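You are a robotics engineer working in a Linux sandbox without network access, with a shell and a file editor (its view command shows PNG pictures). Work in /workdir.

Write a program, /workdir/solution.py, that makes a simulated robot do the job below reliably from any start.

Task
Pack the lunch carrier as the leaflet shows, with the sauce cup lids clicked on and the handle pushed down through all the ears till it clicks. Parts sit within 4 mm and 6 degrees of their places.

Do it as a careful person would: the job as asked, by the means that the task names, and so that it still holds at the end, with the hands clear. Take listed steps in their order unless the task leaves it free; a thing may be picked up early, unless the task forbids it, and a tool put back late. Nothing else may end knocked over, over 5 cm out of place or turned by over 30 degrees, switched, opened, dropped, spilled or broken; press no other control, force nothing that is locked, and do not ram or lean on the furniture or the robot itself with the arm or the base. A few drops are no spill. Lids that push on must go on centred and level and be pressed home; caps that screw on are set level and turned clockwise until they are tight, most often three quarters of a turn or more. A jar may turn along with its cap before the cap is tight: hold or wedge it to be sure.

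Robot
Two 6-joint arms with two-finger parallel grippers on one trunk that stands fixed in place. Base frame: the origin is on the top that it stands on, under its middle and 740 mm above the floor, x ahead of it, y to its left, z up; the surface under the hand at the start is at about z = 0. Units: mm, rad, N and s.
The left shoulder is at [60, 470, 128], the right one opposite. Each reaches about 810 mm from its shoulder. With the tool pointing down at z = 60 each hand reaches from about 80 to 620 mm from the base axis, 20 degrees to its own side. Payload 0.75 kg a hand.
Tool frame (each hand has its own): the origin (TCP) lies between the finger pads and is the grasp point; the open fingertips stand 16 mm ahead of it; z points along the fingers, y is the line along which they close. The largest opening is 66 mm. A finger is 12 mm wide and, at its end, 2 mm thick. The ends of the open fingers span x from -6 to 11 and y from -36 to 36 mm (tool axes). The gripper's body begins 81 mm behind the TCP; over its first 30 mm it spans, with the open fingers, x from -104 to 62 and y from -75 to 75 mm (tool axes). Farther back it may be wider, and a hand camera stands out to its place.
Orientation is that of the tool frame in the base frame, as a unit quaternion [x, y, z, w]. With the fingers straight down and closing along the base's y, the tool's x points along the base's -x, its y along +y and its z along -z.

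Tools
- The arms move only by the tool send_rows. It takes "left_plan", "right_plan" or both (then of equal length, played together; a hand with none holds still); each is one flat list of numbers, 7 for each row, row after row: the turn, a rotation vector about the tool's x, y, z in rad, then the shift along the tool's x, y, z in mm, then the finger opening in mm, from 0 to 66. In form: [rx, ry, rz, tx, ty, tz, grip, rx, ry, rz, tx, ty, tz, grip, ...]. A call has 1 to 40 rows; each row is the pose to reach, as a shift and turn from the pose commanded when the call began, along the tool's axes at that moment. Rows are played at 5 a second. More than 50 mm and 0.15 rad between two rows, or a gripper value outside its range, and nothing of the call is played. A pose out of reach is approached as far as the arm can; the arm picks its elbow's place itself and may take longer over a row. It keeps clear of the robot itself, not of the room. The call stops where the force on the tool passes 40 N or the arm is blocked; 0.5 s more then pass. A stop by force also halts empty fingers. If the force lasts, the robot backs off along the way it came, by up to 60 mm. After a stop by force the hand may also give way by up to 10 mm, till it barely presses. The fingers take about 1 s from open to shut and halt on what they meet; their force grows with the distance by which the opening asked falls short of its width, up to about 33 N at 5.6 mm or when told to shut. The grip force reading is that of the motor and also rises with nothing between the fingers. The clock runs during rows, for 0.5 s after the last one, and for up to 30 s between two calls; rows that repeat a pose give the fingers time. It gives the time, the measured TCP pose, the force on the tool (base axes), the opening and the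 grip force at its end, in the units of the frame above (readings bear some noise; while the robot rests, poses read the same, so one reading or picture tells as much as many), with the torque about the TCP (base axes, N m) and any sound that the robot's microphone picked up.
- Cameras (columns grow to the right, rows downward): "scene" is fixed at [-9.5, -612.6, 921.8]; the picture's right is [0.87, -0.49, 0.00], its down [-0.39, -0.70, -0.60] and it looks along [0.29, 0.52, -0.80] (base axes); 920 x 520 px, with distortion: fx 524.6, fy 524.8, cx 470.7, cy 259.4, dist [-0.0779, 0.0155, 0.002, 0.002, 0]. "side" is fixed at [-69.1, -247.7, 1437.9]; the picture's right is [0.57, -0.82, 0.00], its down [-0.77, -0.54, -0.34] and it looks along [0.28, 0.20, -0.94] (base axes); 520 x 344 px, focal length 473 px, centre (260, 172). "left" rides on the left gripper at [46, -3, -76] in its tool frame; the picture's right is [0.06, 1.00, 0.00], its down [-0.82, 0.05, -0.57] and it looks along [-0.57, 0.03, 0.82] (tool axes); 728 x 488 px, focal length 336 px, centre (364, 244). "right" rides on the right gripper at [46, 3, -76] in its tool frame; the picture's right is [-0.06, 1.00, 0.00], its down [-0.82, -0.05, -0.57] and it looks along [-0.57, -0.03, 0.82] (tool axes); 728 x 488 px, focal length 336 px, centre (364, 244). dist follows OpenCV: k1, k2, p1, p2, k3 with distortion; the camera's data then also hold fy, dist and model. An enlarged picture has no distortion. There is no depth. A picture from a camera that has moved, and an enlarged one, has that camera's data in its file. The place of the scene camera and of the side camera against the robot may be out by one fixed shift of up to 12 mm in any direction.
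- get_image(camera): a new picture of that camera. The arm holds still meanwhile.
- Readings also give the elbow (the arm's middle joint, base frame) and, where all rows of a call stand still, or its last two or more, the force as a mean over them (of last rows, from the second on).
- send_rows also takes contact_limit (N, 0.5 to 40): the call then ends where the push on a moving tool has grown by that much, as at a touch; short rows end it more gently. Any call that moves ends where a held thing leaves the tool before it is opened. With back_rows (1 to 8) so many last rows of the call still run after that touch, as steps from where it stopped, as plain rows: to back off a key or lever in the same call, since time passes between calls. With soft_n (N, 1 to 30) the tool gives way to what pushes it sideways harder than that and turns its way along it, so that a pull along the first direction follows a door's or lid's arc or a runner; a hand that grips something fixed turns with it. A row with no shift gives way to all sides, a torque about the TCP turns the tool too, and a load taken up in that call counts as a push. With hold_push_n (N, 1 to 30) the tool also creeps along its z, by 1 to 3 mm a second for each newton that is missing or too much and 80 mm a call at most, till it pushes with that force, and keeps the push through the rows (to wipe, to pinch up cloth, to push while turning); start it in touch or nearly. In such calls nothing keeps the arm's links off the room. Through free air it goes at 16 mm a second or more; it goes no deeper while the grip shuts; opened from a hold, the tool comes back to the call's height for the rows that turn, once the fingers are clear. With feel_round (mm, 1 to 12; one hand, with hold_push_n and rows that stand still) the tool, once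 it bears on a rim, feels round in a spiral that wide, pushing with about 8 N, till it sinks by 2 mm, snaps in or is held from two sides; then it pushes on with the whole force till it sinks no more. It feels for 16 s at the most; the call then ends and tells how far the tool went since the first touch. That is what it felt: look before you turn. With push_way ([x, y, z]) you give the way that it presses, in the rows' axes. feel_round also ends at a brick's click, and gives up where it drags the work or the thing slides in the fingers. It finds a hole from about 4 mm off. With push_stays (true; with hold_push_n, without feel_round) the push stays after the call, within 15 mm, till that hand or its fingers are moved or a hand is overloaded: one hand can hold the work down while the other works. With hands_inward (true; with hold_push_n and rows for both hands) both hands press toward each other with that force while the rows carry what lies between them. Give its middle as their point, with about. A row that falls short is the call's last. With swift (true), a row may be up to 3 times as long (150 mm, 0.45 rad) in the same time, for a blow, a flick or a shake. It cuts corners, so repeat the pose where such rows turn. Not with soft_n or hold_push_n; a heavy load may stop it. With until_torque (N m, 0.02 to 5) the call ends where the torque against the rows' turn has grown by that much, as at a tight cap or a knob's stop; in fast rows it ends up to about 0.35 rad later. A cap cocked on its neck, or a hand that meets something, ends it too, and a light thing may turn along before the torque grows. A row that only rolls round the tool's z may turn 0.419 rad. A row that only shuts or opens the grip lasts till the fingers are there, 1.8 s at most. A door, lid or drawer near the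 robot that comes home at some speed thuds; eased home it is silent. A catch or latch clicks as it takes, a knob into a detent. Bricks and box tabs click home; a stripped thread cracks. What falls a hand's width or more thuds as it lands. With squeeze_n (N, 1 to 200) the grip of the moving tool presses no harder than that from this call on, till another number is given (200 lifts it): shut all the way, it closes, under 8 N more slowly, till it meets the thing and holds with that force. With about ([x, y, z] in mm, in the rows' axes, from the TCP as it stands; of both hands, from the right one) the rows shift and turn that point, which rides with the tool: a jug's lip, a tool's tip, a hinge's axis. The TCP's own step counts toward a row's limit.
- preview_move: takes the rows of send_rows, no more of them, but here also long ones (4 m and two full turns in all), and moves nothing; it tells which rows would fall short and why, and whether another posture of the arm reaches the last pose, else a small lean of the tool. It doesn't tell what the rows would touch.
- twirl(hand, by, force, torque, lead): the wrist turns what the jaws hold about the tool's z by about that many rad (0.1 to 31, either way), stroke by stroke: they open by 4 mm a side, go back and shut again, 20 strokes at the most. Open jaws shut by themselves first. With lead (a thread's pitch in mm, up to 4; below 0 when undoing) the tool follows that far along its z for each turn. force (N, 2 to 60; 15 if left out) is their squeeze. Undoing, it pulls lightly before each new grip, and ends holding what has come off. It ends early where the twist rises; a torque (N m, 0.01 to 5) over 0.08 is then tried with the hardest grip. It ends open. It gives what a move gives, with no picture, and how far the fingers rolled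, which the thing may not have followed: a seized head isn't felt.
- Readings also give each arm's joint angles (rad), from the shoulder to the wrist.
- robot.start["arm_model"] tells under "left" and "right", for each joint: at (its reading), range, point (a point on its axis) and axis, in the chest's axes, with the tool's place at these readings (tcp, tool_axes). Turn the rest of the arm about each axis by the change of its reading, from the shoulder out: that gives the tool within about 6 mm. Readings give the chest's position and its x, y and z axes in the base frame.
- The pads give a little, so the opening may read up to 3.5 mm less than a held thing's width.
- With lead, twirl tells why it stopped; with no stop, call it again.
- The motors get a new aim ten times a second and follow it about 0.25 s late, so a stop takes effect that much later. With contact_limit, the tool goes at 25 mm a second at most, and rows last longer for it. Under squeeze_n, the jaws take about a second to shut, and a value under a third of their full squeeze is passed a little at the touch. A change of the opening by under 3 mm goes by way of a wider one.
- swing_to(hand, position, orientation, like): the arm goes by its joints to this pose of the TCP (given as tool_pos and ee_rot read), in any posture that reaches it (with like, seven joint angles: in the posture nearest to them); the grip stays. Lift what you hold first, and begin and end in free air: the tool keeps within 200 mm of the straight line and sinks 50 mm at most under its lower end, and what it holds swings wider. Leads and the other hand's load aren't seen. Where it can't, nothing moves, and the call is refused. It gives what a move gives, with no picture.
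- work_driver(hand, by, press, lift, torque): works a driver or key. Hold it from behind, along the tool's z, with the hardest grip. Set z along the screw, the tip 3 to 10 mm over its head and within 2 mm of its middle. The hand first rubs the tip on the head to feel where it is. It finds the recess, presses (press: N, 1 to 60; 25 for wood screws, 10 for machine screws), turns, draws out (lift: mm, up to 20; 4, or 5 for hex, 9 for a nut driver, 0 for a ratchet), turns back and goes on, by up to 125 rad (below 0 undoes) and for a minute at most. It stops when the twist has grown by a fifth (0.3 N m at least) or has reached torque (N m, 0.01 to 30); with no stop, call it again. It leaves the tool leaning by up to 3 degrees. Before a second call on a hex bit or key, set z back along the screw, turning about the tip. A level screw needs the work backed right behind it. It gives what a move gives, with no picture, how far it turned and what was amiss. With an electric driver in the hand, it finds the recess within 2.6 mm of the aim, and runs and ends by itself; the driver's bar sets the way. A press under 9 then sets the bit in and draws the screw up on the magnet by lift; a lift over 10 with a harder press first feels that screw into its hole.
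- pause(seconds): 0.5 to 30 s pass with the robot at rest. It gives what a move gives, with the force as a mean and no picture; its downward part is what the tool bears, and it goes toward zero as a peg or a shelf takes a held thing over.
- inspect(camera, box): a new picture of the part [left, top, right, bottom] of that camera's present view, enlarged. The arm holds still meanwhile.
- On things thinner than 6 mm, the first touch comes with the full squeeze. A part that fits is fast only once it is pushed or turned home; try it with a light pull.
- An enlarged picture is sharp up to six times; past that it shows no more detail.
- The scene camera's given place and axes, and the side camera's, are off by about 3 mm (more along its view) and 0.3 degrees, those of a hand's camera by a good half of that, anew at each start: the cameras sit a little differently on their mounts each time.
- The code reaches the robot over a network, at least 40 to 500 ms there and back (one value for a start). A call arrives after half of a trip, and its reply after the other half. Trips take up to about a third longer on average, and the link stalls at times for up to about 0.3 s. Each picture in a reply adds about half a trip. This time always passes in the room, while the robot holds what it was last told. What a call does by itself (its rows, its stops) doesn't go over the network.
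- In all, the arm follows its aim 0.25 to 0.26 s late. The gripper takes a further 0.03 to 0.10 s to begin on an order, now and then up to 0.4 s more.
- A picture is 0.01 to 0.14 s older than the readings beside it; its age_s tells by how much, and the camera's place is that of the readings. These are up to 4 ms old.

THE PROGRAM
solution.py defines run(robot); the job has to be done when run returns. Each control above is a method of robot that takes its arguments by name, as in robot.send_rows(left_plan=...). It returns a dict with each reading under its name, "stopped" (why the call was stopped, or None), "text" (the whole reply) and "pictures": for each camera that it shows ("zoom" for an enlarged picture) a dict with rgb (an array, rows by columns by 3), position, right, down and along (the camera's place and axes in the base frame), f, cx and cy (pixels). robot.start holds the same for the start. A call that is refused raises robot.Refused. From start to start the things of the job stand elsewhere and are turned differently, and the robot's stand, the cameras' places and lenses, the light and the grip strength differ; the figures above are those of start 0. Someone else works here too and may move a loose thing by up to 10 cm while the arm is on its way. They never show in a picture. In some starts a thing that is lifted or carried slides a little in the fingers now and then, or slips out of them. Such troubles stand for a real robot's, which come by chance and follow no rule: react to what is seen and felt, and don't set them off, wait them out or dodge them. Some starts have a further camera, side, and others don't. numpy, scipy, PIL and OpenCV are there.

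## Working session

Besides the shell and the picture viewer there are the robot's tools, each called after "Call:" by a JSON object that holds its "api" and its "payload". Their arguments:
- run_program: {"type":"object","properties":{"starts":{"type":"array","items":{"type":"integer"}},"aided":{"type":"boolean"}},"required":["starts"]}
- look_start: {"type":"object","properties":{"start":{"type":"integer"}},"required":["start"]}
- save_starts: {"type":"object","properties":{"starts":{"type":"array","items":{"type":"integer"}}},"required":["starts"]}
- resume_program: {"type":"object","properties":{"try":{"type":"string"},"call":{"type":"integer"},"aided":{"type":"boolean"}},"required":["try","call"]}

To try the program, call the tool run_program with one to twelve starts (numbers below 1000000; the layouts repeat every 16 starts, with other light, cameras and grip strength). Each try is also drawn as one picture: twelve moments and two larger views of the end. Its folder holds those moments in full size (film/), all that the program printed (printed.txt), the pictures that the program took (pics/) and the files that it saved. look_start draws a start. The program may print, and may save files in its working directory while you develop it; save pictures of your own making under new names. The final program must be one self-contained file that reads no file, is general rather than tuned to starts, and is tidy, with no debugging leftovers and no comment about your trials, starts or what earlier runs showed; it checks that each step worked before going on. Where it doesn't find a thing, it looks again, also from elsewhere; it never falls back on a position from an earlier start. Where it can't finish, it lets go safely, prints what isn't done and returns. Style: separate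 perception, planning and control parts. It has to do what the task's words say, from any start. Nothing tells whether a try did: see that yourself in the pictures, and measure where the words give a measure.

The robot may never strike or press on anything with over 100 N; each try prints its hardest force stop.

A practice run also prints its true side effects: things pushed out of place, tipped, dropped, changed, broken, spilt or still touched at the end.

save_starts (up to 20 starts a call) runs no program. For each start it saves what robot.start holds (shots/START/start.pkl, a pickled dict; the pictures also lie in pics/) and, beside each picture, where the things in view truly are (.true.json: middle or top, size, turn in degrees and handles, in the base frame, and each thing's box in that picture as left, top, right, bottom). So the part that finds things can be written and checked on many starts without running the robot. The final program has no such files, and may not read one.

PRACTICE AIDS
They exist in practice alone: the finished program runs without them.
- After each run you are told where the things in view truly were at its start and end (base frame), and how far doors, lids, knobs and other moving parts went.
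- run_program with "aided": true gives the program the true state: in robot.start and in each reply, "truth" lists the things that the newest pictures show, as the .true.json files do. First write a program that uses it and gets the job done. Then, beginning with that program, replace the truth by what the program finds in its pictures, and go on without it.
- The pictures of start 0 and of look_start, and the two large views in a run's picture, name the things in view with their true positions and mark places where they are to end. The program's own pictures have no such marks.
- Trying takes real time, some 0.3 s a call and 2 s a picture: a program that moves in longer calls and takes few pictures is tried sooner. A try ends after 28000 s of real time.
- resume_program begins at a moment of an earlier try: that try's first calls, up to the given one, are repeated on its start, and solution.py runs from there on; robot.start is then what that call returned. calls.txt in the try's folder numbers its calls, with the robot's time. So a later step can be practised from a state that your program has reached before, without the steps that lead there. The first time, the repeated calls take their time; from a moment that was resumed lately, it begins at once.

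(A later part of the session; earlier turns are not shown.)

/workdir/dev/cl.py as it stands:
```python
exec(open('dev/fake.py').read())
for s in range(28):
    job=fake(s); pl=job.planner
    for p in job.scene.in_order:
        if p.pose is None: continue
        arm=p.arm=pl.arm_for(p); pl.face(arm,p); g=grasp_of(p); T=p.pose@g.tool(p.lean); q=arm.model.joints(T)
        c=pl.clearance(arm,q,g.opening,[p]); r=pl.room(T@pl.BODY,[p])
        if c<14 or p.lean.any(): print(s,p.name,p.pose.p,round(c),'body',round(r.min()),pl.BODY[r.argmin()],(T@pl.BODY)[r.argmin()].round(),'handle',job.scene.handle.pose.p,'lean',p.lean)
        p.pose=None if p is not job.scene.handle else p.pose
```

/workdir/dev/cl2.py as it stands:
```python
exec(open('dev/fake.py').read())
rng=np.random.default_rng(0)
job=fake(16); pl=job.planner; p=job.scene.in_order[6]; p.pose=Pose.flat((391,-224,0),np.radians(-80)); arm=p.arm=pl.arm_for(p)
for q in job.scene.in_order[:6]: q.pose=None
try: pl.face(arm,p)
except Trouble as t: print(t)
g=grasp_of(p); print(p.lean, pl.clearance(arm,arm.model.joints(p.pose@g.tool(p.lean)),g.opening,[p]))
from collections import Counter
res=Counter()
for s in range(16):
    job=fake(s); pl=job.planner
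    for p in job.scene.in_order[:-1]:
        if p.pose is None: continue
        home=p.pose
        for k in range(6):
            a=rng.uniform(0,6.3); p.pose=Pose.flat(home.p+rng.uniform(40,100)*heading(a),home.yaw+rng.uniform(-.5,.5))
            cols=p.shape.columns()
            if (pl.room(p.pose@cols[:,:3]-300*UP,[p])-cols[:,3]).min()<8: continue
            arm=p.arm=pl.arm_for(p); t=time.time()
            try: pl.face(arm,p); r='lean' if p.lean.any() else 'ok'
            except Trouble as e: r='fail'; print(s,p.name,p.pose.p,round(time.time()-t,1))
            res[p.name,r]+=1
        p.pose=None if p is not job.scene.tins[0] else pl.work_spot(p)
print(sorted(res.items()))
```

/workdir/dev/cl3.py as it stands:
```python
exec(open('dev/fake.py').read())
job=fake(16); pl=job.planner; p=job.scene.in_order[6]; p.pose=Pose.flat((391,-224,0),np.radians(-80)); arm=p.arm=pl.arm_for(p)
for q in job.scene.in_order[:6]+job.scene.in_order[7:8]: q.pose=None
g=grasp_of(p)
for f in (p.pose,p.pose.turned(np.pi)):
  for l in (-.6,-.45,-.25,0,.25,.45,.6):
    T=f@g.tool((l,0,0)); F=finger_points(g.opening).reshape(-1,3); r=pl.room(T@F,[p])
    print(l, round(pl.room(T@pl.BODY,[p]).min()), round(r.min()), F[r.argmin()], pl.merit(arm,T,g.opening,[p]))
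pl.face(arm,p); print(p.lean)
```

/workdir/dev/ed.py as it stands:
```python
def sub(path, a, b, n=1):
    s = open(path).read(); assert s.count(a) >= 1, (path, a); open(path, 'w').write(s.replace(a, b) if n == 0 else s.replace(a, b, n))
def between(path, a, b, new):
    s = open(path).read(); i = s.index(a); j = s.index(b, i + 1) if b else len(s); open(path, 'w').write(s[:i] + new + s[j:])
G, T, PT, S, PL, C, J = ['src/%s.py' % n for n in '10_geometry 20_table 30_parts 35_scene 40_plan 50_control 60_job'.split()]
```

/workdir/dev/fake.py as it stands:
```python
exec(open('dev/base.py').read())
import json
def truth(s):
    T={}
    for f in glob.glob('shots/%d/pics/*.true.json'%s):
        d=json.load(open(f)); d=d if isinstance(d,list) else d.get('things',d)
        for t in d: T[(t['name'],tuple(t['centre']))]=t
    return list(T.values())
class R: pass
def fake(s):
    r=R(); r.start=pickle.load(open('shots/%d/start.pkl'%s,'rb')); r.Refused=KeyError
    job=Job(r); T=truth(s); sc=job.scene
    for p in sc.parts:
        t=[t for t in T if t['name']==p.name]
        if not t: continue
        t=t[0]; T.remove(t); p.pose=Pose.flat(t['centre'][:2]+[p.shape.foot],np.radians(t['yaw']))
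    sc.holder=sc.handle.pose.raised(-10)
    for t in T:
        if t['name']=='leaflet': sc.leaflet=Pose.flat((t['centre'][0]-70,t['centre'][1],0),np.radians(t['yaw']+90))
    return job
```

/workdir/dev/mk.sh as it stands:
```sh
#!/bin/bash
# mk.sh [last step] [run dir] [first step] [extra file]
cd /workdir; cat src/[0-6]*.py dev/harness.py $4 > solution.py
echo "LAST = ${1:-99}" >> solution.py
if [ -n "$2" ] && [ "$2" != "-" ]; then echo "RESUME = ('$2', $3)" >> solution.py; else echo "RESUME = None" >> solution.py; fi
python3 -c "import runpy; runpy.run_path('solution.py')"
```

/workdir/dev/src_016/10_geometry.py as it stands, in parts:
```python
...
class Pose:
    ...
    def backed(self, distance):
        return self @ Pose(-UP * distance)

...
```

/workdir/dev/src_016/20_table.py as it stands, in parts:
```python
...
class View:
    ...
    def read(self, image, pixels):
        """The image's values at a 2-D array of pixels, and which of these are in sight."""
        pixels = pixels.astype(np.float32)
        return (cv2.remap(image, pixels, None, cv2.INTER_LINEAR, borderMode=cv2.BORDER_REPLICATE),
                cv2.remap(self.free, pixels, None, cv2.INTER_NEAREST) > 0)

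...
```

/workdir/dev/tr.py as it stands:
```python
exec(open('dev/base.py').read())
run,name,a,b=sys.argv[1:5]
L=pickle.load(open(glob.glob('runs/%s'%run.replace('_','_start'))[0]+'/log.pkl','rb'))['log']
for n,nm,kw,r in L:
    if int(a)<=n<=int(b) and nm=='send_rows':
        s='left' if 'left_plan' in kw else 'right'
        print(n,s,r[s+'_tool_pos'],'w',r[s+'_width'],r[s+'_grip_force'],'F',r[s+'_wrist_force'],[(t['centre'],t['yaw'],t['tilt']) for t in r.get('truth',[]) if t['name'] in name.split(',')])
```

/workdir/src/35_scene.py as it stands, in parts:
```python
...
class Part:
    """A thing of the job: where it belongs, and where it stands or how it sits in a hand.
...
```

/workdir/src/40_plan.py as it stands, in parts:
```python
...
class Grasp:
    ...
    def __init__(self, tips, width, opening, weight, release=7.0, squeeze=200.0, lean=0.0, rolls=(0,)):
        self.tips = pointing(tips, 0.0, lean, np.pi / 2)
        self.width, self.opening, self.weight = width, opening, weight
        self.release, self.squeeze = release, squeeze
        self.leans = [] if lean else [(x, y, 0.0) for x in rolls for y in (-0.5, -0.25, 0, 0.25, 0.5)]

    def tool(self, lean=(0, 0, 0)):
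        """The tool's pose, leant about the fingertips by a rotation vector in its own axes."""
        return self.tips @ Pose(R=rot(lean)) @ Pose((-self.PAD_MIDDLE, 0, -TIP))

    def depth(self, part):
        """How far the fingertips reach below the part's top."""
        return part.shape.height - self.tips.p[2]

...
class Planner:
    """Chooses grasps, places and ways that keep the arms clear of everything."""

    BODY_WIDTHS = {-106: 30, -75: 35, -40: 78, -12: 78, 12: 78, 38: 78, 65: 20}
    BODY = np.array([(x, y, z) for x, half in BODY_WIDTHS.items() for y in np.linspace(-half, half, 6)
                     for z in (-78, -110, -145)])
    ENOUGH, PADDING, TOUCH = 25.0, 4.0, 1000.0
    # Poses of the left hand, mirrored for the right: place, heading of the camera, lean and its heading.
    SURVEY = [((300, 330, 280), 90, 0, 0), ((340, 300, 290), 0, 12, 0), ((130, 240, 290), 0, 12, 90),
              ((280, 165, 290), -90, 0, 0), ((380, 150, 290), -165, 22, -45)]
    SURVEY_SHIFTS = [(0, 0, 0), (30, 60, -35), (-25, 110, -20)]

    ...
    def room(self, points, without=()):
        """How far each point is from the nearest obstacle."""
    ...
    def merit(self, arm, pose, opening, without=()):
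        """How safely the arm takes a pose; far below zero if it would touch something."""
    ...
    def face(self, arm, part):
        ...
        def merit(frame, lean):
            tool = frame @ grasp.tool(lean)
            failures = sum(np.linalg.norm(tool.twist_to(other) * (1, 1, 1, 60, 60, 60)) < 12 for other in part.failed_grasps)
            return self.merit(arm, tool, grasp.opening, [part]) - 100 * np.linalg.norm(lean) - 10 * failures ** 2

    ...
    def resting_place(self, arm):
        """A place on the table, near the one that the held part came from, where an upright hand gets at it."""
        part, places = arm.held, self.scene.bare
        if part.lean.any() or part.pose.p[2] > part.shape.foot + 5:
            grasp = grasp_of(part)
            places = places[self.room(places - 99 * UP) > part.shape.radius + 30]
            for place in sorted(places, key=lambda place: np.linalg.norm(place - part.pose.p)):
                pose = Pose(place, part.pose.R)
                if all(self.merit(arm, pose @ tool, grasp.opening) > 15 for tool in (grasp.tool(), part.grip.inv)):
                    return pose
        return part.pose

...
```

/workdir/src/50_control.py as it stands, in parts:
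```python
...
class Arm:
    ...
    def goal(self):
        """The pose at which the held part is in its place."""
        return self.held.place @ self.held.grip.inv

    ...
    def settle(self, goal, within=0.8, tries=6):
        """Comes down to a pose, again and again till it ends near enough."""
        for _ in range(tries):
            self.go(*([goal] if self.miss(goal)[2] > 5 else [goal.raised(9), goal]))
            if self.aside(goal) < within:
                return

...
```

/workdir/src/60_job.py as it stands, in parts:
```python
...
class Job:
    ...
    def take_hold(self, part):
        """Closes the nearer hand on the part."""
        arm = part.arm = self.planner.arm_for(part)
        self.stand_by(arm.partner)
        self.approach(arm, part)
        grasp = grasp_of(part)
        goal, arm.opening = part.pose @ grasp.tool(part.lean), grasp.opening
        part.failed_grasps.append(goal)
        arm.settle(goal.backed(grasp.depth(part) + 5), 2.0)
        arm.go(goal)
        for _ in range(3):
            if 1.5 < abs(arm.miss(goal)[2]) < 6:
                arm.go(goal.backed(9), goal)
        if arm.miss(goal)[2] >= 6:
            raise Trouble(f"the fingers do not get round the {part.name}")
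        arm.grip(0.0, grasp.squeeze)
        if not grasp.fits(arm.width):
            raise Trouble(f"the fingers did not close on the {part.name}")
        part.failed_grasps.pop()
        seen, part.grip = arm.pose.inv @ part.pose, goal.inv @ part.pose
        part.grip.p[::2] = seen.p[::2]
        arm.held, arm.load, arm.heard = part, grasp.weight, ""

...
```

```bash
cd /workdir && python3 - <<'E'
exec(open('dev/ed.py').read())
sub(PL, "{-106: 30, -75: 35, -40: 78, -12: 78, 12: 78, 38: 78, 65: 20}", "{-106: 30, -78: 30, -50: 45, -26: 77, 0: 77, 28: 77, 45: 45, 65: 20}")
E
python3 dev/cl.py; dev/mk.sh 99 016_start16 229
```

```text
0 spring roll [ 353. -212.    0.] 0 body 0 [-26. -77. -78.] [ 434. -197.  106.] handle [ 446. -195.   10.] lean [0. 0. 0.]
13 spring roll [  57. -104.    0.] 8 body 10 [-26.  77. -78.] [ 24. -29. 106.] handle [ 438. -151.   10.] lean [0. 0. 0.]
16 spring roll [ 353. -212.    0.] 0 body 0 [-26. -77. -78.] [ 434. -197.  106.] handle [ 446. -195.   10.] lean [0. 0. 0.]
```

```bash
cd /workdir && cat > dev/x.py <<'E'
Part.lean = np.zeros(3); Part.failed_grasps = []
E
dev/mk.sh 7 016_start16 229 dev/x.py
```

```text
(no output)
```

Call:
{"api": "resume_program", "payload": {"try": "016_start16", "call": 229, "aided": true}}

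```text
start 16: the program ran to its end; ended at 448 s after 39 calls; force stops 0; side effects: none; picture: runs/018_start16/film.png
truly, at the start (base frame, mm): teal tin middle [260.0, -72.0, 26.0], turned -88.0 degrees; cream tin middle [165.0, 95.0, 26.0], turned -6.0 degrees; yellow tin middle [456.0, 54.0, 26.0], turned 3.0 degrees; tin lid middle [348.0, -469.0, 17.0], turned 148.0 degrees; sauce cup middle [366.0, 218.0, 16.0], turned -105.0 degrees; spring roll middle [118.0, -153.0, 13.0], turned -95.0 degrees; sauce cup middle [269.0, 288.0, 16.0], turned -45.0 degrees; spring roll middle [353.0, -212.0, 13.0], turned -100.0 degrees; sauce cup lid middle [400.0, 394.0, 6.0], turned 11.0 degrees; sauce cup lid middle [497.0, 193.0, 6.0], turned 117.0 degrees; carrier handle middle [446.0, -195.0, 107.0], turned -82.0 degrees; square dish middle [257.0, -245.0, 4.0], turned -90.0 degrees; handle holder middle [449.0, -195.0, 25.0], turned -82.0 degrees; leaflet middle [665.0, 182.0, 133.0], turned -87.0 degrees
truly, at the end (base frame, mm): teal tin middle [260.0, -14.0, 26.0], turned -25.0 degrees; cream tin middle [261.0, -15.0, 72.0], turned 156.0 degrees; yellow tin middle [456.0, 54.0, 26.0], turned 3.0 degrees; tin lid middle [348.0, -469.0, 17.0], turned 148.0 degrees; sauce cup middle [250.0, -39.0, 23.0], turned -175.0 degrees; spring roll middle [118.0, -153.0, 13.0], turned -95.0 degrees; sauce cup middle [273.0, 12.0, 23.0], turned -115.0 degrees; spring roll middle [394.0, -222.0, 13.0], turned -88.0 degrees; sauce cup lid middle [273.0, 12.0, 36.0], turned -89.0 degrees; sauce cup lid middle [250.0, -39.0, 36.0], turned -87.0 degrees; carrier handle middle [446.0, -195.0, 107.0], turned -82.0 degrees; square dish middle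 [257.0, -245.0, 4.0], turned -90.0 degrees; handle holder middle [449.0, -195.0, 25.0], turned -82.0 degrees
Trying again: the right hand does not get at the spring roll
Trying again: the right hand does not get at the spring roll
Trying again: the right hand does not get at the spring roll
Trying again: the right hand does not get at the spring roll
Trying again: the right hand does not get at the spring roll
Trying again: the right hand does not get at the spring roll
Trying again: the right hand does not get at the spring roll
Trying again: the right hand does not get at the spring roll
Trying again: the right hand does not get at the spring roll
Trying again: the right hand does not get at the spring roll
Trying again: the right hand does not get at the spring roll
Trying again: the right hand does not get at the spring roll
Trying again: the right hand does not get at the spring roll
Stopped: the right hand does not get at the spring roll. Not done: spring roll, spring roll, yellow tin, tin lid, carrier handle.
sur 7 rec 7 rec 7 rec 7 rec 7 rec 7 rec 7 rec 7 rec 7 rec 7 rec 7 rec 7 rec 7 rec 7 | calls 268 real 68
```

```bash
cd /workdir && python3 - <<'E'
exec(open('dev/ed.py').read())
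sub(PL, "self.width, self.opening, self.weight = width, opening, weight", "self.width, self.widest, self.weight = width, opening, weight")
sub(PL, "    def depth(self, part):", '''    def opening(self, lean=(0, 0, 0)):
        """How far the fingers open for it; a leaning hand is short of room."""
        return self.width + 6 if np.any(lean) else self.widest

    def depth(self, part):''')
sub(PL, "self.merit(arm, tool, grasp.opening, [part])", "self.merit(arm, tool, grasp.opening(lean), [part])")
sub(PL, "pose @ tool, grasp.opening)", "pose @ tool, grasp.opening())")
sub(J, "grasp.tool(part.lean), grasp.opening\n", "grasp.tool(part.lean), grasp.opening(part.lean)\n")
sub(J, "arm.settle(goal.backed(grasp.depth(part) + 5), 2.0)", "arm.settle(goal.backed(grasp.depth(part) + 5), 1.0 if arm.opening < grasp.width + 10 else 2.0)")
for f in ('dev/cl.py','dev/cl2.py'): sub(f, 'g.opening', 'g.opening(p.lean)', 0)
sub('dev/cl3.py', 'g.opening', 'g.opening((l,0,0))', 0); sub('dev/cl3.py', '(391,-224,0),np.radians(-80)', '(394,-222,0),np.radians(-88)')
E
python3 dev/cl3.py | tail -4; dev/mk.sh 7 016_start16 229 dev/x.py
```

```text
0.25 -8 -6 [ -7. -28.   0.] -1009.6266763511842
0.45 9 -2 [ -1.5 -20.   16. ] -2.7349547675806214
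0.6 26 -1 [ -1.5 -20.   16. ] -0.6410249570498401
[0.45 0.   0.  ]
```

Call:
{"api": "resume_program", "payload": {"try": "016_start16", "call": 229, "aided": true}}

```text
start 16: the program ran to its end; ended at 580 s after 118 calls; force stops 0; side effects: none; picture: runs/019_start16/film.png
truly, at the start (base frame, mm): teal tin middle [260.0, -72.0, 26.0], turned -88.0 degrees; cream tin middle [165.0, 95.0, 26.0], turned -6.0 degrees; yellow tin middle [456.0, 54.0, 26.0], turned 3.0 degrees; tin lid middle [348.0, -469.0, 17.0], turned 148.0 degrees; sauce cup middle [366.0, 218.0, 16.0], turned -105.0 degrees; spring roll middle [118.0, -153.0, 13.0], turned -95.0 degrees; sauce cup middle [269.0, 288.0, 16.0], turned -45.0 degrees; spring roll middle [353.0, -212.0, 13.0], turned -100.0 degrees; sauce cup lid middle [400.0, 394.0, 6.0], turned 11.0 degrees; sauce cup lid middle [497.0, 193.0, 6.0], turned 117.0 degrees; carrier handle middle [446.0, -195.0, 107.0], turned -82.0 degrees; square dish middle [257.0, -245.0, 4.0], turned -90.0 degrees; handle holder middle [449.0, -195.0, 25.0], turned -82.0 degrees; leaflet middle [665.0, 182.0, 133.0], turned -87.0 degrees
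truly, at the end (base frame, mm): teal tin middle [260.0, -14.0, 26.0], turned -25.0 degrees; cream tin middle [261.0, -15.0, 72.0], turned 156.0 degrees; yellow tin middle [456.0, 54.0, 26.0], turned 3.0 degrees; tin lid middle [348.0, -469.0, 17.0], turned 148.0 degrees; spring roll middle [118.0, -153.0, 13.0], turned -95.0 degrees; spring roll middle [251.0, -36.0, 66.0], turned -28.0 degrees; carrier handle middle [447.0, -195.0, 107.0], turned -83.0 degrees; square dish middle [257.0, -245.0, 4.0], turned -90.0 degrees; handle holder middle [450.0, -194.0, 25.0], turned -83.0 degrees
Trying again: stopped in row 13 (right hand): the held thing left the tool; the commanded pose is now the measured one
sur 7 rec sur 7 | calls 347 real 216
```

```bash
cd /workdir && grep -v "^   fit" runs/019_start16/log.txt | cut -c1-140 | head -40; python3 dev/tr.py 019_16 "spring roll" 268 280 | cut -c1-200
```

```text
STEP survey after call 229 t=0 cpu 0
  TRUE teal tin [ 1.3 -0.5 26. ] yaw -1 tilt 0; cream tin [ 0.  0. 72.] yaw 0 tilt 0
  SEEN teal tin [ 0.9 -0.2  0. ] yaw -0.2; cream tin [ 0.   0.  46.3] yaw 0.0; sauce cup lid [ 0.6 26.8 30. ] yaw 89.6; sauce cup lid [  0.9
STEP 7 spring roll after call 262 t=433 cpu 3
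   go #270 miss [0.4 1.6 1.3]
   go #273 miss [1.8 2.2 2.1]
   go #274 miss [2.2 2.6 0.9]
   go #275 miss [0.6 0.2 1.1]
   go #276 miss [2.1 1.1 1.3]
   grip #277 right width 29.6 force 9.4
   go #278 miss [-0.1  0.9 -0.8] held [-203.6  125.2  -29.1] yaw 117.1 tilt [0.4 0.3] F [6.3, 5.2, -2.5] 
   #279 stopped in row 13 (right hand): the held thing left the tool; the commanded pose is now the measured one
   TROUBLE ('stopped in row 13 (right hand): the held thing left the tool; the commanded pose is now the measured one',) ['advance', 'pack',
Trying again: stopped in row 13 (right hand): the held thing left the tool; the commanded pose is now the measured one
  TRUE teal tin [ 1.3 -0.5 26. ] yaw -1 tilt 0; cream tin [ 0.  0. 72.] yaw 0 tilt 0
  SEEN teal tin [ 0.9 -0.2  0. ] yaw -0.2; cream tin [ 0.   0.  46.3] yaw 0.0; sauce cup lid [ 0.6 26.8 30. ] yaw 89.6; sauce cup lid [  0.9
STEP recover after call 279 t=479 cpu 4
   grip #280 right width 15.2 force 0.1
   go #281 miss [ 1.1 -1.6 -0.9]
  TRUE teal tin [ 1.3 -0.5 26. ] yaw -1 tilt 0; cream tin [ 0.  0. 72.] yaw 0 tilt 0
  SEEN teal tin [ 0.9 -0.2  0. ] yaw -0.2; cream tin [ 0.   0.  46.3] yaw 0.0; sauce cup lid [ 0.6 26.8 30. ] yaw 89.6; sauce cup lid [  0.9
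STEP survey after call 281 t=483 cpu 4
  TRUE teal tin [ 1.3 -0.5 26. ] yaw -1 tilt 0; cream tin [ 0.  0. 72.] yaw 0 tilt 0
  SEEN teal tin [ 0.9 -0.2  0. ] yaw -0.2; cream tin [ 0.   0.  46.3] yaw 0.0; sauce cup lid [ 0.6 26.8 30. ] yaw 89.6; sauce cup lid [  0.9
STEP 7 spring roll after call 314 t=525 cpu 7
   go #321 miss [ 1.2  0.5 -0.5]
   go #324 miss [ 0.8  0.6 -0.5]
   go #325 miss [ 0.3  0.1 -0.5]
   grip #326 right width 29.8 force 9.9
   go #327 miss [ 0.8 -0.  -0.2] held [-154.4  114.5    5.5] yaw -57.1 tilt [-0.2 -0.4] F [-2.3, -0.8, -4.7] 
   go #332 miss [-0.2  0.3  0.8] held [ 0.1 -0.1 48.8] yaw 0.1 tilt [ 0.4 -0.1] F [-0.2, 2.0, 3.4] 
   go #333 miss [-0.1 -0.2 -2.1] held [-0.1  0.3 17.2] yaw -0.0 tilt [ 0.1 -0.2] F [0.4, 2.9, 3.0] 
   go #337 miss [ 0.3 -0.2 -1. ] held [-0.3 -0.1 18.3] yaw -0.0 tilt [-0.2  0.1] F [0.3, 3.9, 1.8] 
   go #341 miss [ 0.5  0.5 -0.1] held [-0.7 -0.7 10.2] yaw -0.1 tilt [-0.1  0.3] F [0.4, 0.2, 2.9] 
   grip #342 right width 33.8 force 0.1
   go #343 miss [ 0.9  0.1 -3.7]
  TRUE teal tin [ 1.3 -0.5 26. ] yaw -1 tilt 0; cream tin [ 0.  0. 72.] yaw 0 tilt 0; spring roll [ 0.6 23.3 66. ] yaw -4 tilt 180
  SEEN teal tin [ 0.9 -0.2 -0. ] yaw -0.2; cream tin [ 0.   0.  46.3] yaw 0.0; sauce cup lid [ 0.6 26.8 30. ] yaw 89.6; sauce cup lid [  0.9
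270 right [370.1, -246.8, 55.3] w 66.0 0.0 F [-4.7, -3.9, 2.6] [([118.0, -153.0, 13.0], -95.0, 0), ([394.0, -222.0, 13.0], -88.0, 180)]
273 right [379.0, -237.0, 39.8] w 36.0 0.0 F [-5.0, -4.4, 2.8] [([118.0, -153.0, 13.0], -95.0, 0), ([394.0, -222.0, 13.0], -88.0, 180)]
274 right [379.2, -236.8, 38.3] w 36.0 0.1 F [-0.2, 1.6, 1.5] [([118.0, -153.0, 13.0], -95.0, 0), ([394.0, -222.0, 13.0], -88.0, 180)]
275 right [377.8, -239.0, 38.6] w 36.0 0.1 F [-1.4, -0.1, 0.0] [([118.0, -153.0, 13.0], -95.0, 0), ([394.0, -222.0, 13.0], -88.0, 180)]
276 right [385.2, -230.3, 24.3] w 36.0 0.1 F [-4.6, -3.6, 3.6] [([118.0, -153.0, 13.0], -95.0, 0), ([394.0, -222.0, 13.0], -88.0, 180)]
277 right [387.0, -227.3, 25.3] w 29.6 9.4 F [-2.4, -2.4, 2.7] [([118.0, -153.0, 13.0], -95.0, 0), ([398.0, -220.0, 13.0], -92.0, 174)]
278 right [376.1, -239.9, 49.2] w 29.2 9.3 F [6.3, 5.2, -2.5] [([118.0, -153.0, 13.0], -95.0, 0), ([386.0, -233.0, 36.0], -92.0, 173)]
279 right [325.7, -162.4, 83.3] w 9.2 0.0 F [-0.8, 1.0, 2.0] [([118.0, -153.0, 13.0], -95.0, 0), ([343.0, -205.0, 13.0], -81.0, 180)]
280 right [325.6, -162.5, 82.8] w 15.2 0.1 F [-1.8, 0.4, 2.6] [([118.0, -153.0, 13.0], -95.0, 0), ([343.0, -205.0, 13.0], -81.0, 180)]
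```

```bash
cd /workdir && dev/mk.sh
```

```text
(no output)
```

Call:
{"api": "run_program", "payload": {"starts": [17,18,19,22,23,24,25,26,27,28,29,30], "aided": true}}

```text
start 17: the program ran to its end; ended at 899 s after 529 calls; force stops 0; side effects: none; picture: runs/020_start17/film.png
truly, at the start (base frame, mm): teal tin middle [278.0, 42.0, 26.0], turned -99.0 degrees; cream tin middle [198.0, 241.0, 26.0], turned 113.0 degrees; yellow tin middle [372.0, 230.0, 26.0], turned 97.0 degrees; tin lid middle [429.0, -245.0, 17.0], turned 5.0 degrees; sauce cup middle [444.0, 401.0, 16.0], turned -25.0 degrees; spring roll middle [176.0, -303.0, 13.0], turned -54.0 degrees; sauce cup middle [516.0, 321.0, 16.0], turned 67.0 degrees; spring roll middle [118.0, -79.0, 13.0], turned 0.0 degrees; sauce cup lid middle [272.0, 392.0, 6.0], turned -132.0 degrees; sauce cup lid middle [407.0, 524.0, 6.0], turned -51.0 degrees; carrier handle middle [489.0, -66.0, 107.0], turned -67.0 degrees; leaflet middle [666.0, 274.0, 133.0], turned -88.0 degrees
truly, at the end (base frame, mm): teal tin middle [225.0, 12.0, 26.0], turned -19.0 degrees; cream tin middle [225.0, 10.0, 72.0], turned 161.0 degrees; yellow tin middle [225.0, 10.0, 118.0], turned 162.0 degrees; tin lid middle [225.0, 10.0, 155.0], turned 61.0 degrees; sauce cup middle [234.0, 39.0, 23.0], turned -117.0 degrees; spring roll middle [234.0, 33.0, 66.0], turned -18.0 degrees; sauce cup middle [215.0, -14.0, 23.0], turned 107.0 degrees; spring roll middle [217.0, -12.0, 66.0], turned -19.0 degrees; sauce cup lid middle [234.0, 39.0, 36.0], turned 135.0 degrees; sauce cup lid middle [215.0, -14.0, 36.0], turned -176.0 degrees; carrier handle middle [225.0, 12.0, 117.0], turned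 -18.0 degrees; square dish middle [257.0, -145.0, 4.0], turned -90.0 degrees
Trying again: stopped in row 11 (left hand): the held thing left the tool; the commanded pose is now the measured one
Trying again: stopped in row 5 (right hand): the held thing left the tool; the commanded pose is now the measured one
Trying again: stopped in row 12 (right hand): the held thing left the tool; the commanded pose is now the measured one
sur 1 2 3 4 5 6 rec sur 6 7 7 rec 7 8 rec sur 8 9 10 11 | calls 529 real 1131

start 18: the program ran to its end; ended at 689 s after 378 calls; force stops 0; side effects: none; picture: runs/020_start18/film.png
truly, at the start (base frame, mm): teal tin middle [261.0, -38.0, 26.0], turned -94.0 degrees; cream tin middle [95.0, 154.0, 26.0], turned -96.0 degrees; yellow tin middle [467.0, 74.0, 26.0], turned 178.0 degrees; tin lid middle [297.0, -415.0, 17.0], turned -145.0 degrees; sauce cup middle [326.0, 311.0, 16.0], turned 104.0 degrees; spring roll middle [147.0, -329.0, 13.0], turned 26.0 degrees; sauce cup middle [320.0, 142.0, 16.0], turned -54.0 degrees; spring roll middle [127.0, -151.0, 13.0], turned 17.0 degrees; sauce cup lid middle [438.0, 294.0, 6.0], turned -97.0 degrees; sauce cup lid middle [453.0, 193.0, 6.0], turned 42.0 degrees; carrier handle middle [416.0, -135.0, 107.0], turned -73.0 degrees; square dish middle [257.0, -245.0, 4.0], turned -90.0 degrees; leaflet middle [676.0, 137.0, 133.0], turned -90.0 degrees
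truly, at the end (base frame, mm): teal tin middle [209.0, 7.0, 26.0], turned -16.0 degrees; cream tin middle [210.0, 7.0, 72.0], turned -16.0 degrees; yellow tin middle [210.0, 8.0, 118.0], turned 165.0 degrees; tin lid middle [210.0, 9.0, 155.0], turned -86.0 degrees; sauce cup middle [217.0, 33.0, 23.0], turned 28.0 degrees; spring roll middle [217.0, 30.0, 66.0], turned 163.0 degrees; sauce cup middle [201.0, -19.0, 23.0], turned -101.0 degrees; spring roll middle [203.0, -15.0, 66.0], turned 163.0 degrees; sauce cup lid middle [217.0, 33.0, 36.0], turned -174.0 degrees; sauce cup lid middle [201.0, -19.0, 36.0], turned 27.0 degrees; carrier handle middle [209.0, 7.0, 117.0], turned -16.0 degrees; square dish middle [257.0, -245.0, 4.0], turned -90.0 degrees; handle holder middle [417.0, -135.0, 25.0], turned -72.0 degrees
sur 1 2 3 4 5 6 7 8 9 10 11 | calls 378 real 894

start 19: the program ran to its end; ended at 1176 s after 738 calls; force stops 0; side effects: none; picture: runs/020_start19/film.png
truly, at the start (base frame, mm): teal tin middle [288.0, -77.0, 26.0], turned -90.0 degrees; cream tin middle [193.0, 148.0, 26.0], turned -69.0 degrees; yellow tin middle [432.0, 71.0, 26.0], turned -90.0 degrees; tin lid middle [466.0, -377.0, 17.0], turned 33.0 degrees; sauce cup middle [409.0, 285.0, 16.0], turned -136.0 degrees; spring roll middle [215.0, -376.0, 13.0], turned -176.0 degrees; sauce cup middle [327.0, 293.0, 16.0], turned 10.0 degrees; spring roll middle [142.0, -86.0, 13.0], turned 33.0 degrees; sauce cup lid middle [354.0, 199.0, 6.0], turned -111.0 degrees; sauce cup lid middle [233.0, 338.0, 6.0], turned -139.0 degrees; carrier handle middle [444.0, -175.0, 107.0], turned -82.0 degrees; handle holder middle [447.0, -175.0, 25.0],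 turned -82.0 degrees; square dish middle [257.0, -245.0, 4.0], turned -90.0 degrees; leaflet middle [638.0, 118.0, 133.0], turned -89.0 degrees
truly, at the end (base frame, mm): teal tin middle [235.0, -2.0, 26.0], turned -21.0 degrees; cream tin middle [193.0, 148.0, 26.0], turned -69.0 degrees; yellow tin middle [432.0, 71.0, 26.0], turned -90.0 degrees; tin lid middle [466.0, -377.0, 17.0], turned 33.0 degrees; sauce cup middle [225.0, -27.0, 23.0], turned 134.0 degrees; spring roll middle [215.0, -376.0, 13.0], turned -176.0 degrees; sauce cup middle [383.0, 283.0, 22.0], turned -61.0 degrees; spring roll middle [142.0, -86.0, 13.0], turned 33.0 degrees; sauce cup lid middle [354.0, 199.0, 6.0], turned -111.0 degrees; sauce cup lid middle [233.0, 338.0, 6.0], turned -139.0 degrees; carrier handle middle [444.0, -175.0, 107.0], turned -82.0 degrees; square dish middle [257.0, -245.0, 4.0], turned -90.0 degrees; handle holder middle [447.0, -175.0, 25.0], turned -82.0 degrees
Trying again: stopped in row 11 (left hand): the held thing left the tool; the commanded pose is now the measured one
Trying again: stopped in row 14 (left hand): the held thing left the tool; the commanded pose is now the measured one
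Trying again: not to be seen: sauce cup
Trying again: not to be seen: sauce cup
Trying again: not to be seen: sauce cup
Trying again: not to be seen: sauce cup
Trying again: not to be seen: sauce cup
Trying again: not to be seen: sauce cup
Trying again: not to be seen: sauce cup
Trying again: not to be seen: sauce cup
Trying again: not to be seen: sauce cup
Trying again: not to be seen: sauce cup
Trying again: not to be seen: sauce cup
Trying again: not to be seen: sauce cup
Stopped: not to be seen: sauce cup. Not done: sauce cup, sauce cup lid, sauce cup lid, cream tin, spring roll, spring roll, yellow tin, tin lid, carri
sur 1 2 rec sur 2 3 rec sur rec sur rec sur rec sur rec sur rec sur rec sur rec sur rec sur rec sur rec sur rec sur rec sur | calls 738 real 1384

start 22: the program ran to its end; ended at 651 s after 388 calls; force stops 0; side effects: none; picture: runs/020_start22/film.png
truly, at the start (base frame, mm): teal tin middle [260.0, -72.0, 26.0], turned -93.0 degrees; cream tin middle [183.0, 162.0, 26.0], turned 73.0 degrees; yellow tin middle [410.0, 15.0, 26.0], turned -97.0 degrees; tin lid middle [382.0, -470.0, 17.0], turned -42.0 degrees; sauce cup middle [423.0, 294.0, 16.0], turned -150.0 degrees; spring roll middle [144.0, -322.0, 13.0], turned -81.0 degrees; sauce cup middle [317.0, 233.0, 16.0], turned -38.0 degrees; spring roll middle [139.0, -55.0, 13.0], turned 93.0 degrees; sauce cup lid middle [442.0, 145.0, 6.0], turned -61.0 degrees; sauce cup lid middle [173.0, 361.0, 6.0], turned -10.0 degrees; carrier handle middle [397.0, -184.0, 107.0], turned -91.0 degrees; handle holder middle [399.0, -184.0, 25.0], turned -91.0 degrees; square dish middle [257.0, -245.0, 4.0], turned -90.0 degrees; leaflet middle [632.0, 276.0,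 133.0], turned -97.0 degrees
truly, at the end (base frame, mm): teal tin middle [249.0, 9.0, 26.0], turned -21.0 degrees; cream tin middle [248.0, 8.0, 72.0], turned 159.0 degrees; yellow tin middle [249.0, 9.0, 118.0], turned 159.0 degrees; tin lid middle [249.0, 10.0, 155.0], turned 26.0 degrees; sauce cup middle [258.0, 35.0, 23.0], turned 128.0 degrees; spring roll middle [240.0, -14.0, 66.0], turned -22.0 degrees; sauce cup middle [239.0, -16.0, 23.0], turned -149.0 degrees; spring roll middle [257.0, 31.0, 66.0], turned 158.0 degrees; sauce cup lid middle [239.0, -16.0, 36.0], turned -67.0 degrees; sauce cup lid middle [258.0, 35.0, 36.0], turned -76.0 degrees; carrier handle middle [249.0, 9.0, 117.0], turned -21.0 degrees; square dish middle [257.0, -245.0, 4.0], turned -90.0 degrees; handle holder middle [399.0, -184.0, 25.0], turned -91.0 degrees; leaflet middle [632.0, 276.0, 133.0], turned -97.0 degrees
sur 1 2 3 4 5 6 7 8 9 10 11 | calls 388 real 882

start 23: the program ran to its end; ended at 990 s after 528 calls; force stops 0; side effects: none; picture: runs/020_start23/film.png
truly, at the start (base frame, mm): teal tin middle [181.0, -75.0, 26.0], turned -28.0 degrees; cream tin middle [163.0, 140.0, 26.0], turned -172.0 degrees; yellow tin middle [379.0, 122.0, 26.0], turned -89.0 degrees; tin lid middle [536.0, -386.0, 17.0], turned 61.0 degrees; sauce cup middle [316.0, 261.0, 16.0], turned -121.0 degrees; spring roll middle [82.0, -263.0, 13.0], turned -4.0 degrees; sauce cup middle [479.0, 290.0, 16.0], turned 86.0 degrees; spring roll middle [277.0, -279.0, 17.0], turned -41.0 degrees; sauce cup lid middle [400.0, 293.0, 6.0], turned -108.0 degrees; sauce cup lid middle [202.0, 343.0, 6.0], turned -83.0 degrees; carrier handle middle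 [425.0, -159.0, 107.0], turned -88.0 degrees; square dish middle [278.0, -259.0, 4.0], turned -82.0 degrees; leaflet middle [660.0, 143.0, 133.0], turned -92.0 degrees
truly, at the end (base frame, mm): teal tin middle [193.0, -23.0, 26.0], turned -17.0 degrees; cream tin middle [194.0, -23.0, 72.0], turned 162.0 degrees; yellow tin middle [379.0, 122.0, 26.0], turned -89.0 degrees; tin lid middle [536.0, -386.0, 17.0], turned 61.0 degrees; sauce cup middle [184.0, -49.0, 23.0], turned 147.0 degrees; spring roll middle [75.0, -333.0, 13.0], turned -4.0 degrees; sauce cup middle [201.0, 4.0, 23.0], turned 9.0 degrees; spring roll middle [201.0, 1.0, 66.0], turned 162.0 degrees; sauce cup lid middle [184.0, -49.0, 36.0], turned 161.0 degrees; sauce cup lid middle [201.0, 4.0, 36.0], turned -145.0 degrees; carrier handle middle [425.0, -159.0, 107.0], turned -88.0 degrees; square dish middle [278.0, -259.0, 4.0], turned -82.0 degrees; handle holder middle [428.0, -159.0, 25.0], turned -88.0 degrees
Trying again: the fingers do not get round the spring roll
Trying again: the fingers do not get round the spring roll
Trying again: the fingers do not get round the spring roll
Trying again: the fingers do not get round the spring roll
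Trying again: the fingers do not get round the spring roll
Trying again: the fingers do not get round the spring roll
Trying again: the fingers do not get round the spring roll
Trying again: the fingers do not get round the spring roll
Trying again: the fingers do not get round the spring roll
Trying again: the fingers do not get round the spring roll
Trying again: the fingers do not get round the spring roll
Trying again: the fingers do not get round the spring roll
Trying again: the fingers do not get round the spring roll
Trying again: the fingers do not get round the spring roll
Stopped: the fingers do not get round the spring roll. Not done: spring roll, yellow tin, tin lid, carrier handle.
sur 1 2 3 4 5 6 7 7 7 8 rec 8 rec 8 rec 8 rec 8 rec 8 rec 8 rec 8 rec 8 rec 8 rec 8 rec 8 rec 8 rec 8 rec 8 | calls 528 real 1075

start 24: the program ran to its end; ended at 733 s after 429 calls; force stops 0; side effects: none; picture: runs/020_start24/film.png
truly, at the start (base frame, mm): teal tin middle [163.0, -78.0, 26.0], turned 156.0 degrees; cream tin middle [151.0, 106.0, 26.0], turned -103.0 degrees; yellow tin middle [448.0, 121.0, 26.0], turned 131.0 degrees; tin lid middle [449.0, -334.0, 17.0], turned 93.0 degrees; sauce cup middle [166.0, 320.0, 16.0], turned -126.0 degrees; spring roll middle [96.0, -226.0, 13.0], turned -164.0 degrees; sauce cup middle [375.0, 315.0, 16.0], turned 108.0 degrees; spring roll middle [312.0, -260.0, 17.0], turned -70.0 degrees; sauce cup lid middle [474.0, 325.0, 6.0], turned -7.0 degrees; sauce cup lid middle [280.0, 204.0, 6.0], turned 168.0 degrees; carrier handle middle [483.0, -152.0, 107.0], turned -108.0 degrees; square dish middle [271.0, -252.0, 4.0], turned -89.0 degrees; leaflet middle [674.0, 203.0, 133.0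], turned -91.0 degrees
truly, at the end (base frame, mm): teal tin middle [267.0, -15.0, 26.0], turned -24.0 degrees; cream tin middle [266.0, -15.0, 72.0], turned -23.0 degrees; yellow tin middle [266.0, -15.0, 118.0], turned 157.0 degrees; tin lid middle [265.0, -14.0, 155.0], turned 115.0 degrees; sauce cup middle [277.0, 10.0, 23.0], turned -179.0 degrees; spring roll middle [257.0, -37.0, 66.0], turned 156.0 degrees; sauce cup middle [256.0, -40.0, 23.0], turned 24.0 degrees; spring roll middle [276.0, 7.0, 66.0], turned -24.0 degrees; sauce cup lid middle [277.0, 10.0, 36.0], turned -105.0 degrees; sauce cup lid middle [256.0, -40.0, 36.0], turned 100.0 degrees; carrier handle middle [267.0, -15.0, 117.0], turned -24.0 degrees; square dish middle [271.0, -252.0, 4.0], turned -89.0 degrees; handle holder middle [485.0, -152.0, 25.0], turned -108.0 degrees
Trying again: stopped in row 11 (left hand): the held thing left the tool; the commanded pose is now the measured one
sur 1 2 3 4 5 6 7 8 9 rec sur 9 10 11 | calls 429 real 929

start 25: the program ran to its end; ended at 794 s after 463 calls; force stops 0; side effects: none; picture: runs/020_start25/film.png
truly, at the start (base frame, mm): teal tin middle [225.0, -68.0, 26.0], turned -90.0 degrees; cream tin middle [181.0, 121.0, 26.0], turned -98.0 degrees; yellow tin middle [446.0, 74.0, 26.0], turned -147.0 degrees; tin lid middle [534.0, -383.0, 17.0], turned 112.0 degrees; sauce cup middle [163.0, 253.0, 16.0], turned -60.0 degrees; spring roll middle [293.0, -272.0, 17.0], turned -165.0 degrees; sauce cup middle [318.0, 309.0, 16.0], turned -116.0 degrees; spring roll middle [110.0, -197.0, 13.0], turned -152.0 degrees; sauce cup lid middle [236.0, 401.0, 6.0], turned 123.0 degrees; sauce cup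 lid middle [445.0, 218.0, 6.0], turned 153.0 degrees; carrier handle middle [427.0, -184.0, 107.0], turned -103.0 degrees; square dish middle [260.0, -229.0, 4.0], turned -81.0 degrees; handle holder middle [429.0, -185.0, 25.0], turned -103.0 degrees; leaflet middle [676.0, 158.0, 133.0], turned -89.0 degrees
truly, at the end (base frame, mm): teal tin middle [259.0, -11.0, 26.0], turned 157.0 degrees; cream tin middle [259.0, -10.0, 72.0], turned 157.0 degrees; yellow tin middle [260.0, -10.0, 118.0], turned 157.0 degrees; tin lid middle [259.0, -9.0, 155.0], turned 164.0 degrees; sauce cup middle [247.0, -38.0, 23.0], turned -114.0 degrees; spring roll middle [250.0, -30.0, 66.0], turned -24.0 degrees; sauce cup middle [269.0, 14.0, 23.0], turned 161.0 degrees; spring roll middle [270.0, 11.0, 66.0], turned 155.0 degrees; sauce cup lid middle [247.0, -38.0, 36.0], turned 24.0 degrees; sauce cup lid middle [269.0, 14.0, 36.0], turned 99.0 degrees; carrier handle middle [259.0, -11.0, 117.0], turned -23.0 degrees; square dish middle [260.0, -229.0, 4.0], turned -81.0 degrees; handle holder middle [428.0, -185.0, 25.0], turned -103.0 degrees
sur 1 2 3 4 5 6 7 7 7 8 9 10 11 | calls 463 real 1008

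start 26: the program ran to its end; ended at 626 s after 389 calls; force stops 0; side effects: none; picture: runs/020_start26/film.png
truly, at the start (base frame, mm): teal tin middle [281.0, -92.0, 26.0], turned -88.0 degrees; cream tin middle [248.0, 104.0, 26.0], turned -73.0 degrees; yellow tin middle [462.0, 57.0, 26.0], turned -98.0 degrees; tin lid middle [415.0, -412.0, 17.0], turned -140.0 degrees; sauce cup middle [413.0, 385.0, 16.0], turned -165.0 degrees; spring roll middle [147.0, -240.0, 13.0], turned 104.0 degrees; sauce cup middle [266.0, 434.0, 16.0], turned -130.0 degrees; spring roll middle [123.0, -130.0, 13.0], turned -102.0 degrees; sauce cup lid middle [480.0, 251.0, 6.0], turned 153.0 degrees; sauce cup lid middle [355.0, 265.0, 6.0], turned -27.0 degrees; carrier handle middle [422.0, -169.0, 107.0], turned -75.0 degrees; square dish middle [257.0, -245.0, 4.0], turned -90.0 degrees; leaflet middle [662.0, 158.0, 133.0], turned -92.0 degrees; handle holder middle [424.0, -168.0, 25.0], turned -75.0 degrees
truly, at the end (base frame, mm): teal tin middle [177.0, -18.0, 26.0], turned -15.0 degrees; cream tin middle [177.0, -17.0, 72.0], turned -15.0 degrees; yellow tin middle [178.0, -17.0, 118.0], turned 166.0 degrees; tin lid middle [178.0, -16.0, 155.0], turned -78.0 degrees; sauce cup middle [170.0, -44.0, 23.0], turned 106.0 degrees; spring roll middle [171.0, -39.0, 66.0], turned 164.0 degrees; sauce cup middle [184.0, 9.0, 23.0], turned 140.0 degrees; spring roll middle [184.0, 6.0, 66.0], turned -15.0 degrees; sauce cup lid middle [184.0, 9.0, 36.0], turned 93.0 degrees; sauce cup lid middle [170.0, -44.0, 36.0], turned -101.0 degrees; carrier handle middle [177.0, -18.0, 117.0], turned -14.0 degrees; square dish middle [257.0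, -245.0, 4.0], turned -90.0 degrees; handle holder middle [424.0, -168.0, 25.0], turned -75.0 degrees
sur 1 2 3 4 5 6 7 7 8 9 10 11 | calls 389 real 812

start 27: the program ran to its end; ended at 822 s after 427 calls; force stops 0; side effects: none; picture: runs/020_start27/film.png
truly, at the start (base frame, mm): teal tin middle [224.0, -47.0, 26.0], turned 86.0 degrees; cream tin middle [125.0, 151.0, 26.0], turned 38.0 degrees; yellow tin middle [433.0, 53.0, 26.0], turned -95.0 degrees; tin lid middle [384.0, -466.0, 17.0], turned 59.0 degrees; sauce cup middle [308.0, 148.0, 16.0], turned 49.0 degrees; spring roll middle [110.0, -262.0, 13.0], turned -19.0 degrees; sauce cup middle [286.0, 415.0, 16.0], turned 162.0 degrees; spring roll middle [257.0, -235.0, 17.0], turned 162.0 degrees; sauce cup lid middle [141.0, 327.0, 6.0], turned 55.0 degrees; sauce cup lid middle [428.0, 277.0, 6.0], turned 45.0 degrees; carrier handle middle [457.0, -171.0, 107.0], turned -95.0 degrees; square dish middle [274.0, -265.0, 4.0], turned -69.0 degrees; leaflet middle [655.0, 118.0, 133.0], turned -95.0 degrees
truly, at the end (base frame, mm): teal tin middle [203.0, 1.0, 26.0], turned -16.0 degrees; cream tin middle [202.0, 0.0, 72.0], turned -16.0 degrees; yellow tin middle [203.0, -1.0, 118.0], turned 165.0 degrees; tin lid middle [204.0, -1.0, 155.0], turned 139.0 degrees; sauce cup middle [209.0, 28.0, 23.0], turned -12.0 degrees; spring roll middle [195.0, -25.0, 66.0], turned 165.0 degrees; sauce cup middle [195.0, -27.0, 23.0], turned 70.0 degrees; spring roll middle [209.0, 22.0, 66.0], turned 164.0 degrees; sauce cup lid middle [195.0, -27.0, 36.0], turned 8.0 degrees; sauce cup lid middle [209.0, 28.0, 36.0], turned -31.0 degrees; carrier handle middle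 [203.0, 1.0, 117.0], turned -15.0 degrees; square dish middle [274.0, -265.0, 4.0], turned -69.0 degrees; handle holder middle [459.0, -172.0, 25.0], turned -95.0 degrees
Trying again: stopped in row 1 (right hand): the held thing left the tool; the commanded pose is now the measured one
sur 1 2 3 4 5 6 7 8 9 10 rec sur 10 11 | calls 427 real 1045

start 28: the program ran to its end; ended at 1456 s after 857 calls; force stops 0; side effects: none; picture: runs/020_start28/film.png
truly, at the start (base frame, mm): teal tin middle [206.0, -64.0, 26.0], turned 8.0 degrees; cream tin middle [180.0, 123.0, 26.0], turned -66.0 degrees; yellow tin middle [440.0, 52.0, 26.0], turned 21.0 degrees; tin lid middle [427.0, -458.0, 17.0], turned -146.0 degrees; sauce cup middle [327.0, 256.0, 16.0], turned 176.0 degrees; spring roll middle [259.0, -276.0, 17.0], turned 82.0 degrees; sauce cup middle [125.0, 254.0, 16.0], turned 179.0 degrees; spring roll middle [251.0, -404.0, 13.0], turned 158.0 degrees; sauce cup lid middle [409.0, 295.0, 6.0], turned -72.0 degrees; sauce cup lid middle [300.0, 405.0, 6.0], turned 91.0 degrees; carrier handle middle [411.0, -172.0, 107.0], turned -69.0 degrees; square dish middle [226.0, -262.0, 4.0], turned -96.0 degrees; handle holder middle [413.0, -171.0, 25.0], turned -69.0 degrees
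truly, at the end (base frame, mm): teal tin middle [197.0, -36.0, 26.0], turned 163.0 degrees; cream tin middle [197.0, -37.0, 72.0], turned -17.0 degrees; yellow tin middle [440.0, 52.0, 26.0], turned 21.0 degrees; tin lid middle [427.0, -458.0, 17.0], turned -146.0 degrees; sauce cup middle [189.0, -64.0, 23.0], turned 81.0 degrees; spring roll middle [230.0, -272.0, 19.0], turned 82.0 degrees; sauce cup middle [205.0, -9.0, 23.0], turned 144.0 degrees; spring roll middle [251.0, -404.0, 13.0], turned 158.0 degrees; sauce cup lid middle [189.0, -64.0, 36.0], turned -149.0 degrees; sauce cup lid middle [205.0, -9.0, 36.0], turned 0.0 degrees; carrier handle middle [411.0, -172.0, 107.0], turned -69.0 degrees; square dish middle [226.0, -262.0, 4.0], turned -96.0 degrees; handle holder middle [413.0, -171.0, 25.0], turned -69.0 degrees
Trying again: stopped in row 11 (left hand): the held thing left the tool; the commanded pose is now the measured one
Trying again: stopped in row 11 (right hand): the held thing left the tool; the commanded pose is now the measured one
Trying again: not to be seen: spring roll
Trying again: not to be seen: spring roll
Trying again: not to be seen: spring roll
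Trying again: not to be seen: spring roll
Trying again: not to be seen: spring roll
Trying again: not to be seen: spring roll
Trying again: not to be seen: spring roll
Trying again: not to be seen: spring roll
Trying again: not to be seen: spring roll
Trying again: not to be seen: spring roll
Trying again: not to be seen: spring roll
Trying again: not to be seen: spring roll
Stopped: not to be seen: spring roll. Not done: spring roll, spring roll, yellow tin, tin lid, carrier handle.
sur 1 2 3 rec sur 3 4 5 6 7 rec sur rec sur rec sur rec sur rec sur rec sur rec sur rec sur rec sur rec sur rec sur rec sur rec sur | calls 857 real 1655

start 29: the program ran to its end; ended at 703 s after 410 calls; force stops 0; side effects: none; picture: runs/020_start29/film.png
truly, at the start (base frame, mm): teal tin middle [230.0, -63.0, 26.0], turned 143.0 degrees; cream tin middle [293.0, 119.0, 26.0], turned 96.0 degrees; yellow tin middle [453.0, 68.0, 26.0], turned -104.0 degrees; tin lid middle [522.0, -352.0, 17.0], turned -52.0 degrees; sauce cup middle [283.0, 382.0, 16.0], turned -135.0 degrees; spring roll middle [57.0, -104.0, 13.0], turned 44.0 degrees; sauce cup middle [325.0, 237.0, 16.0], turned -6.0 degrees; spring roll middle [382.0, -359.0, 13.0], turned 74.0 degrees; sauce cup lid middle [433.0, 391.0, 6.0], turned 147.0 degrees; sauce cup lid middle [73.0, 257.0, 6.0], turned 23.0 degrees; carrier handle middle [438.0, -151.0, 107.0], turned -82.0 degrees; square dish middle [257.0, -245.0, 4.0], turned -90.0 degrees; leaflet middle [651.0, 231.0, 133.0], turned -87.0 degrees
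truly, at the end (base frame, mm): teal tin middle [189.0, -17.0, 26.0], turned 164.0 degrees; cream tin middle [188.0, -18.0, 72.0], turned 164.0 degrees; yellow tin middle [188.0, -18.0, 118.0], turned 163.0 degrees; tin lid middle [187.0, -16.0, 155.0], turned 6.0 degrees; sauce cup middle [196.0, 10.0, 23.0], turned 134.0 degrees; spring roll middle [193.0, 4.0, 66.0], turned 162.0 degrees; sauce cup middle [181.0, -42.0, 23.0], turned 8.0 degrees; spring roll middle [181.0, -39.0, 66.0], turned 163.0 degrees; sauce cup lid middle [181.0, -42.0, 36.0], turned 56.0 degrees; sauce cup lid middle [196.0, 10.0, 36.0], turned 6.0 degrees; carrier handle middle [189.0, -17.0, 117.0], turned -17.0 degrees; square dish middle [257.0, -245.0, 4.0], turned -90.0 degrees; handle holder middle [440.0, -151.0, 25.0], turned -82.0 degrees
sur 1 2 3 4 5 6 7 7 8 9 10 11 | calls 410 real 905

start 30: the program ran to its end; ended at 721 s after 416 calls; force stops 0; side effects: none; picture: runs/020_start30/film.png
truly, at the start (base frame, mm): teal tin middle [227.0, -20.0, 26.0], turned 20.0 degrees; cream tin middle [171.0, 169.0, 26.0], turned -63.0 degrees; yellow tin middle [436.0, 87.0, 26.0], turned 157.0 degrees; tin lid middle [508.0, -342.0, 17.0], turned 11.0 degrees; sauce cup middle [386.0, 290.0, 16.0], turned 111.0 degrees; spring roll middle [90.0, -166.0, 13.0], turned -29.0 degrees; sauce cup middle [314.0, 219.0, 16.0], turned -99.0 degrees; spring roll middle [73.0, -243.0, 13.0], turned -171.0 degrees; sauce cup lid middle [298.0, 330.0, 6.0], turned 57.0 degrees; sauce cup lid middle [472.0, 259.0, 6.0], turned -13.0 degrees; carrier handle middle [457.0, -109.0, 107.0], turned -98.0 degrees; leaflet middle [658.0, 235.0, 133.0], turned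 -95.0 degrees; square dish middle [257.0, -195.0, 4.0], turned -90.0 degrees
truly, at the end (base frame, mm): teal tin middle [198.0, -3.0, 26.0], turned -17.0 degrees; cream tin middle [198.0, -4.0, 72.0], turned -17.0 degrees; yellow tin middle [198.0, -4.0, 118.0], turned 164.0 degrees; tin lid middle [199.0, -4.0, 155.0], turned 68.0 degrees; sauce cup middle [206.0, 23.0, 23.0], turned 3.0 degrees; spring roll middle [207.0, 19.0, 66.0], turned 162.0 degrees; sauce cup middle [189.0, -31.0, 23.0], turned 169.0 degrees; spring roll middle [190.0, -26.0, 66.0], turned 163.0 degrees; sauce cup lid middle [206.0, 23.0, 36.0], turned -19.0 degrees; sauce cup lid middle [189.0, -31.0, 36.0], turned -60.0 degrees; carrier handle middle [198.0, -3.0, 117.0], turned -17.0 degrees; square dish middle [257.0, -195.0, 4.0], turned -90.0 degrees
sur 1 2 3 4 5 6 7 8 8 9 10 11 | calls 416 real 964
```

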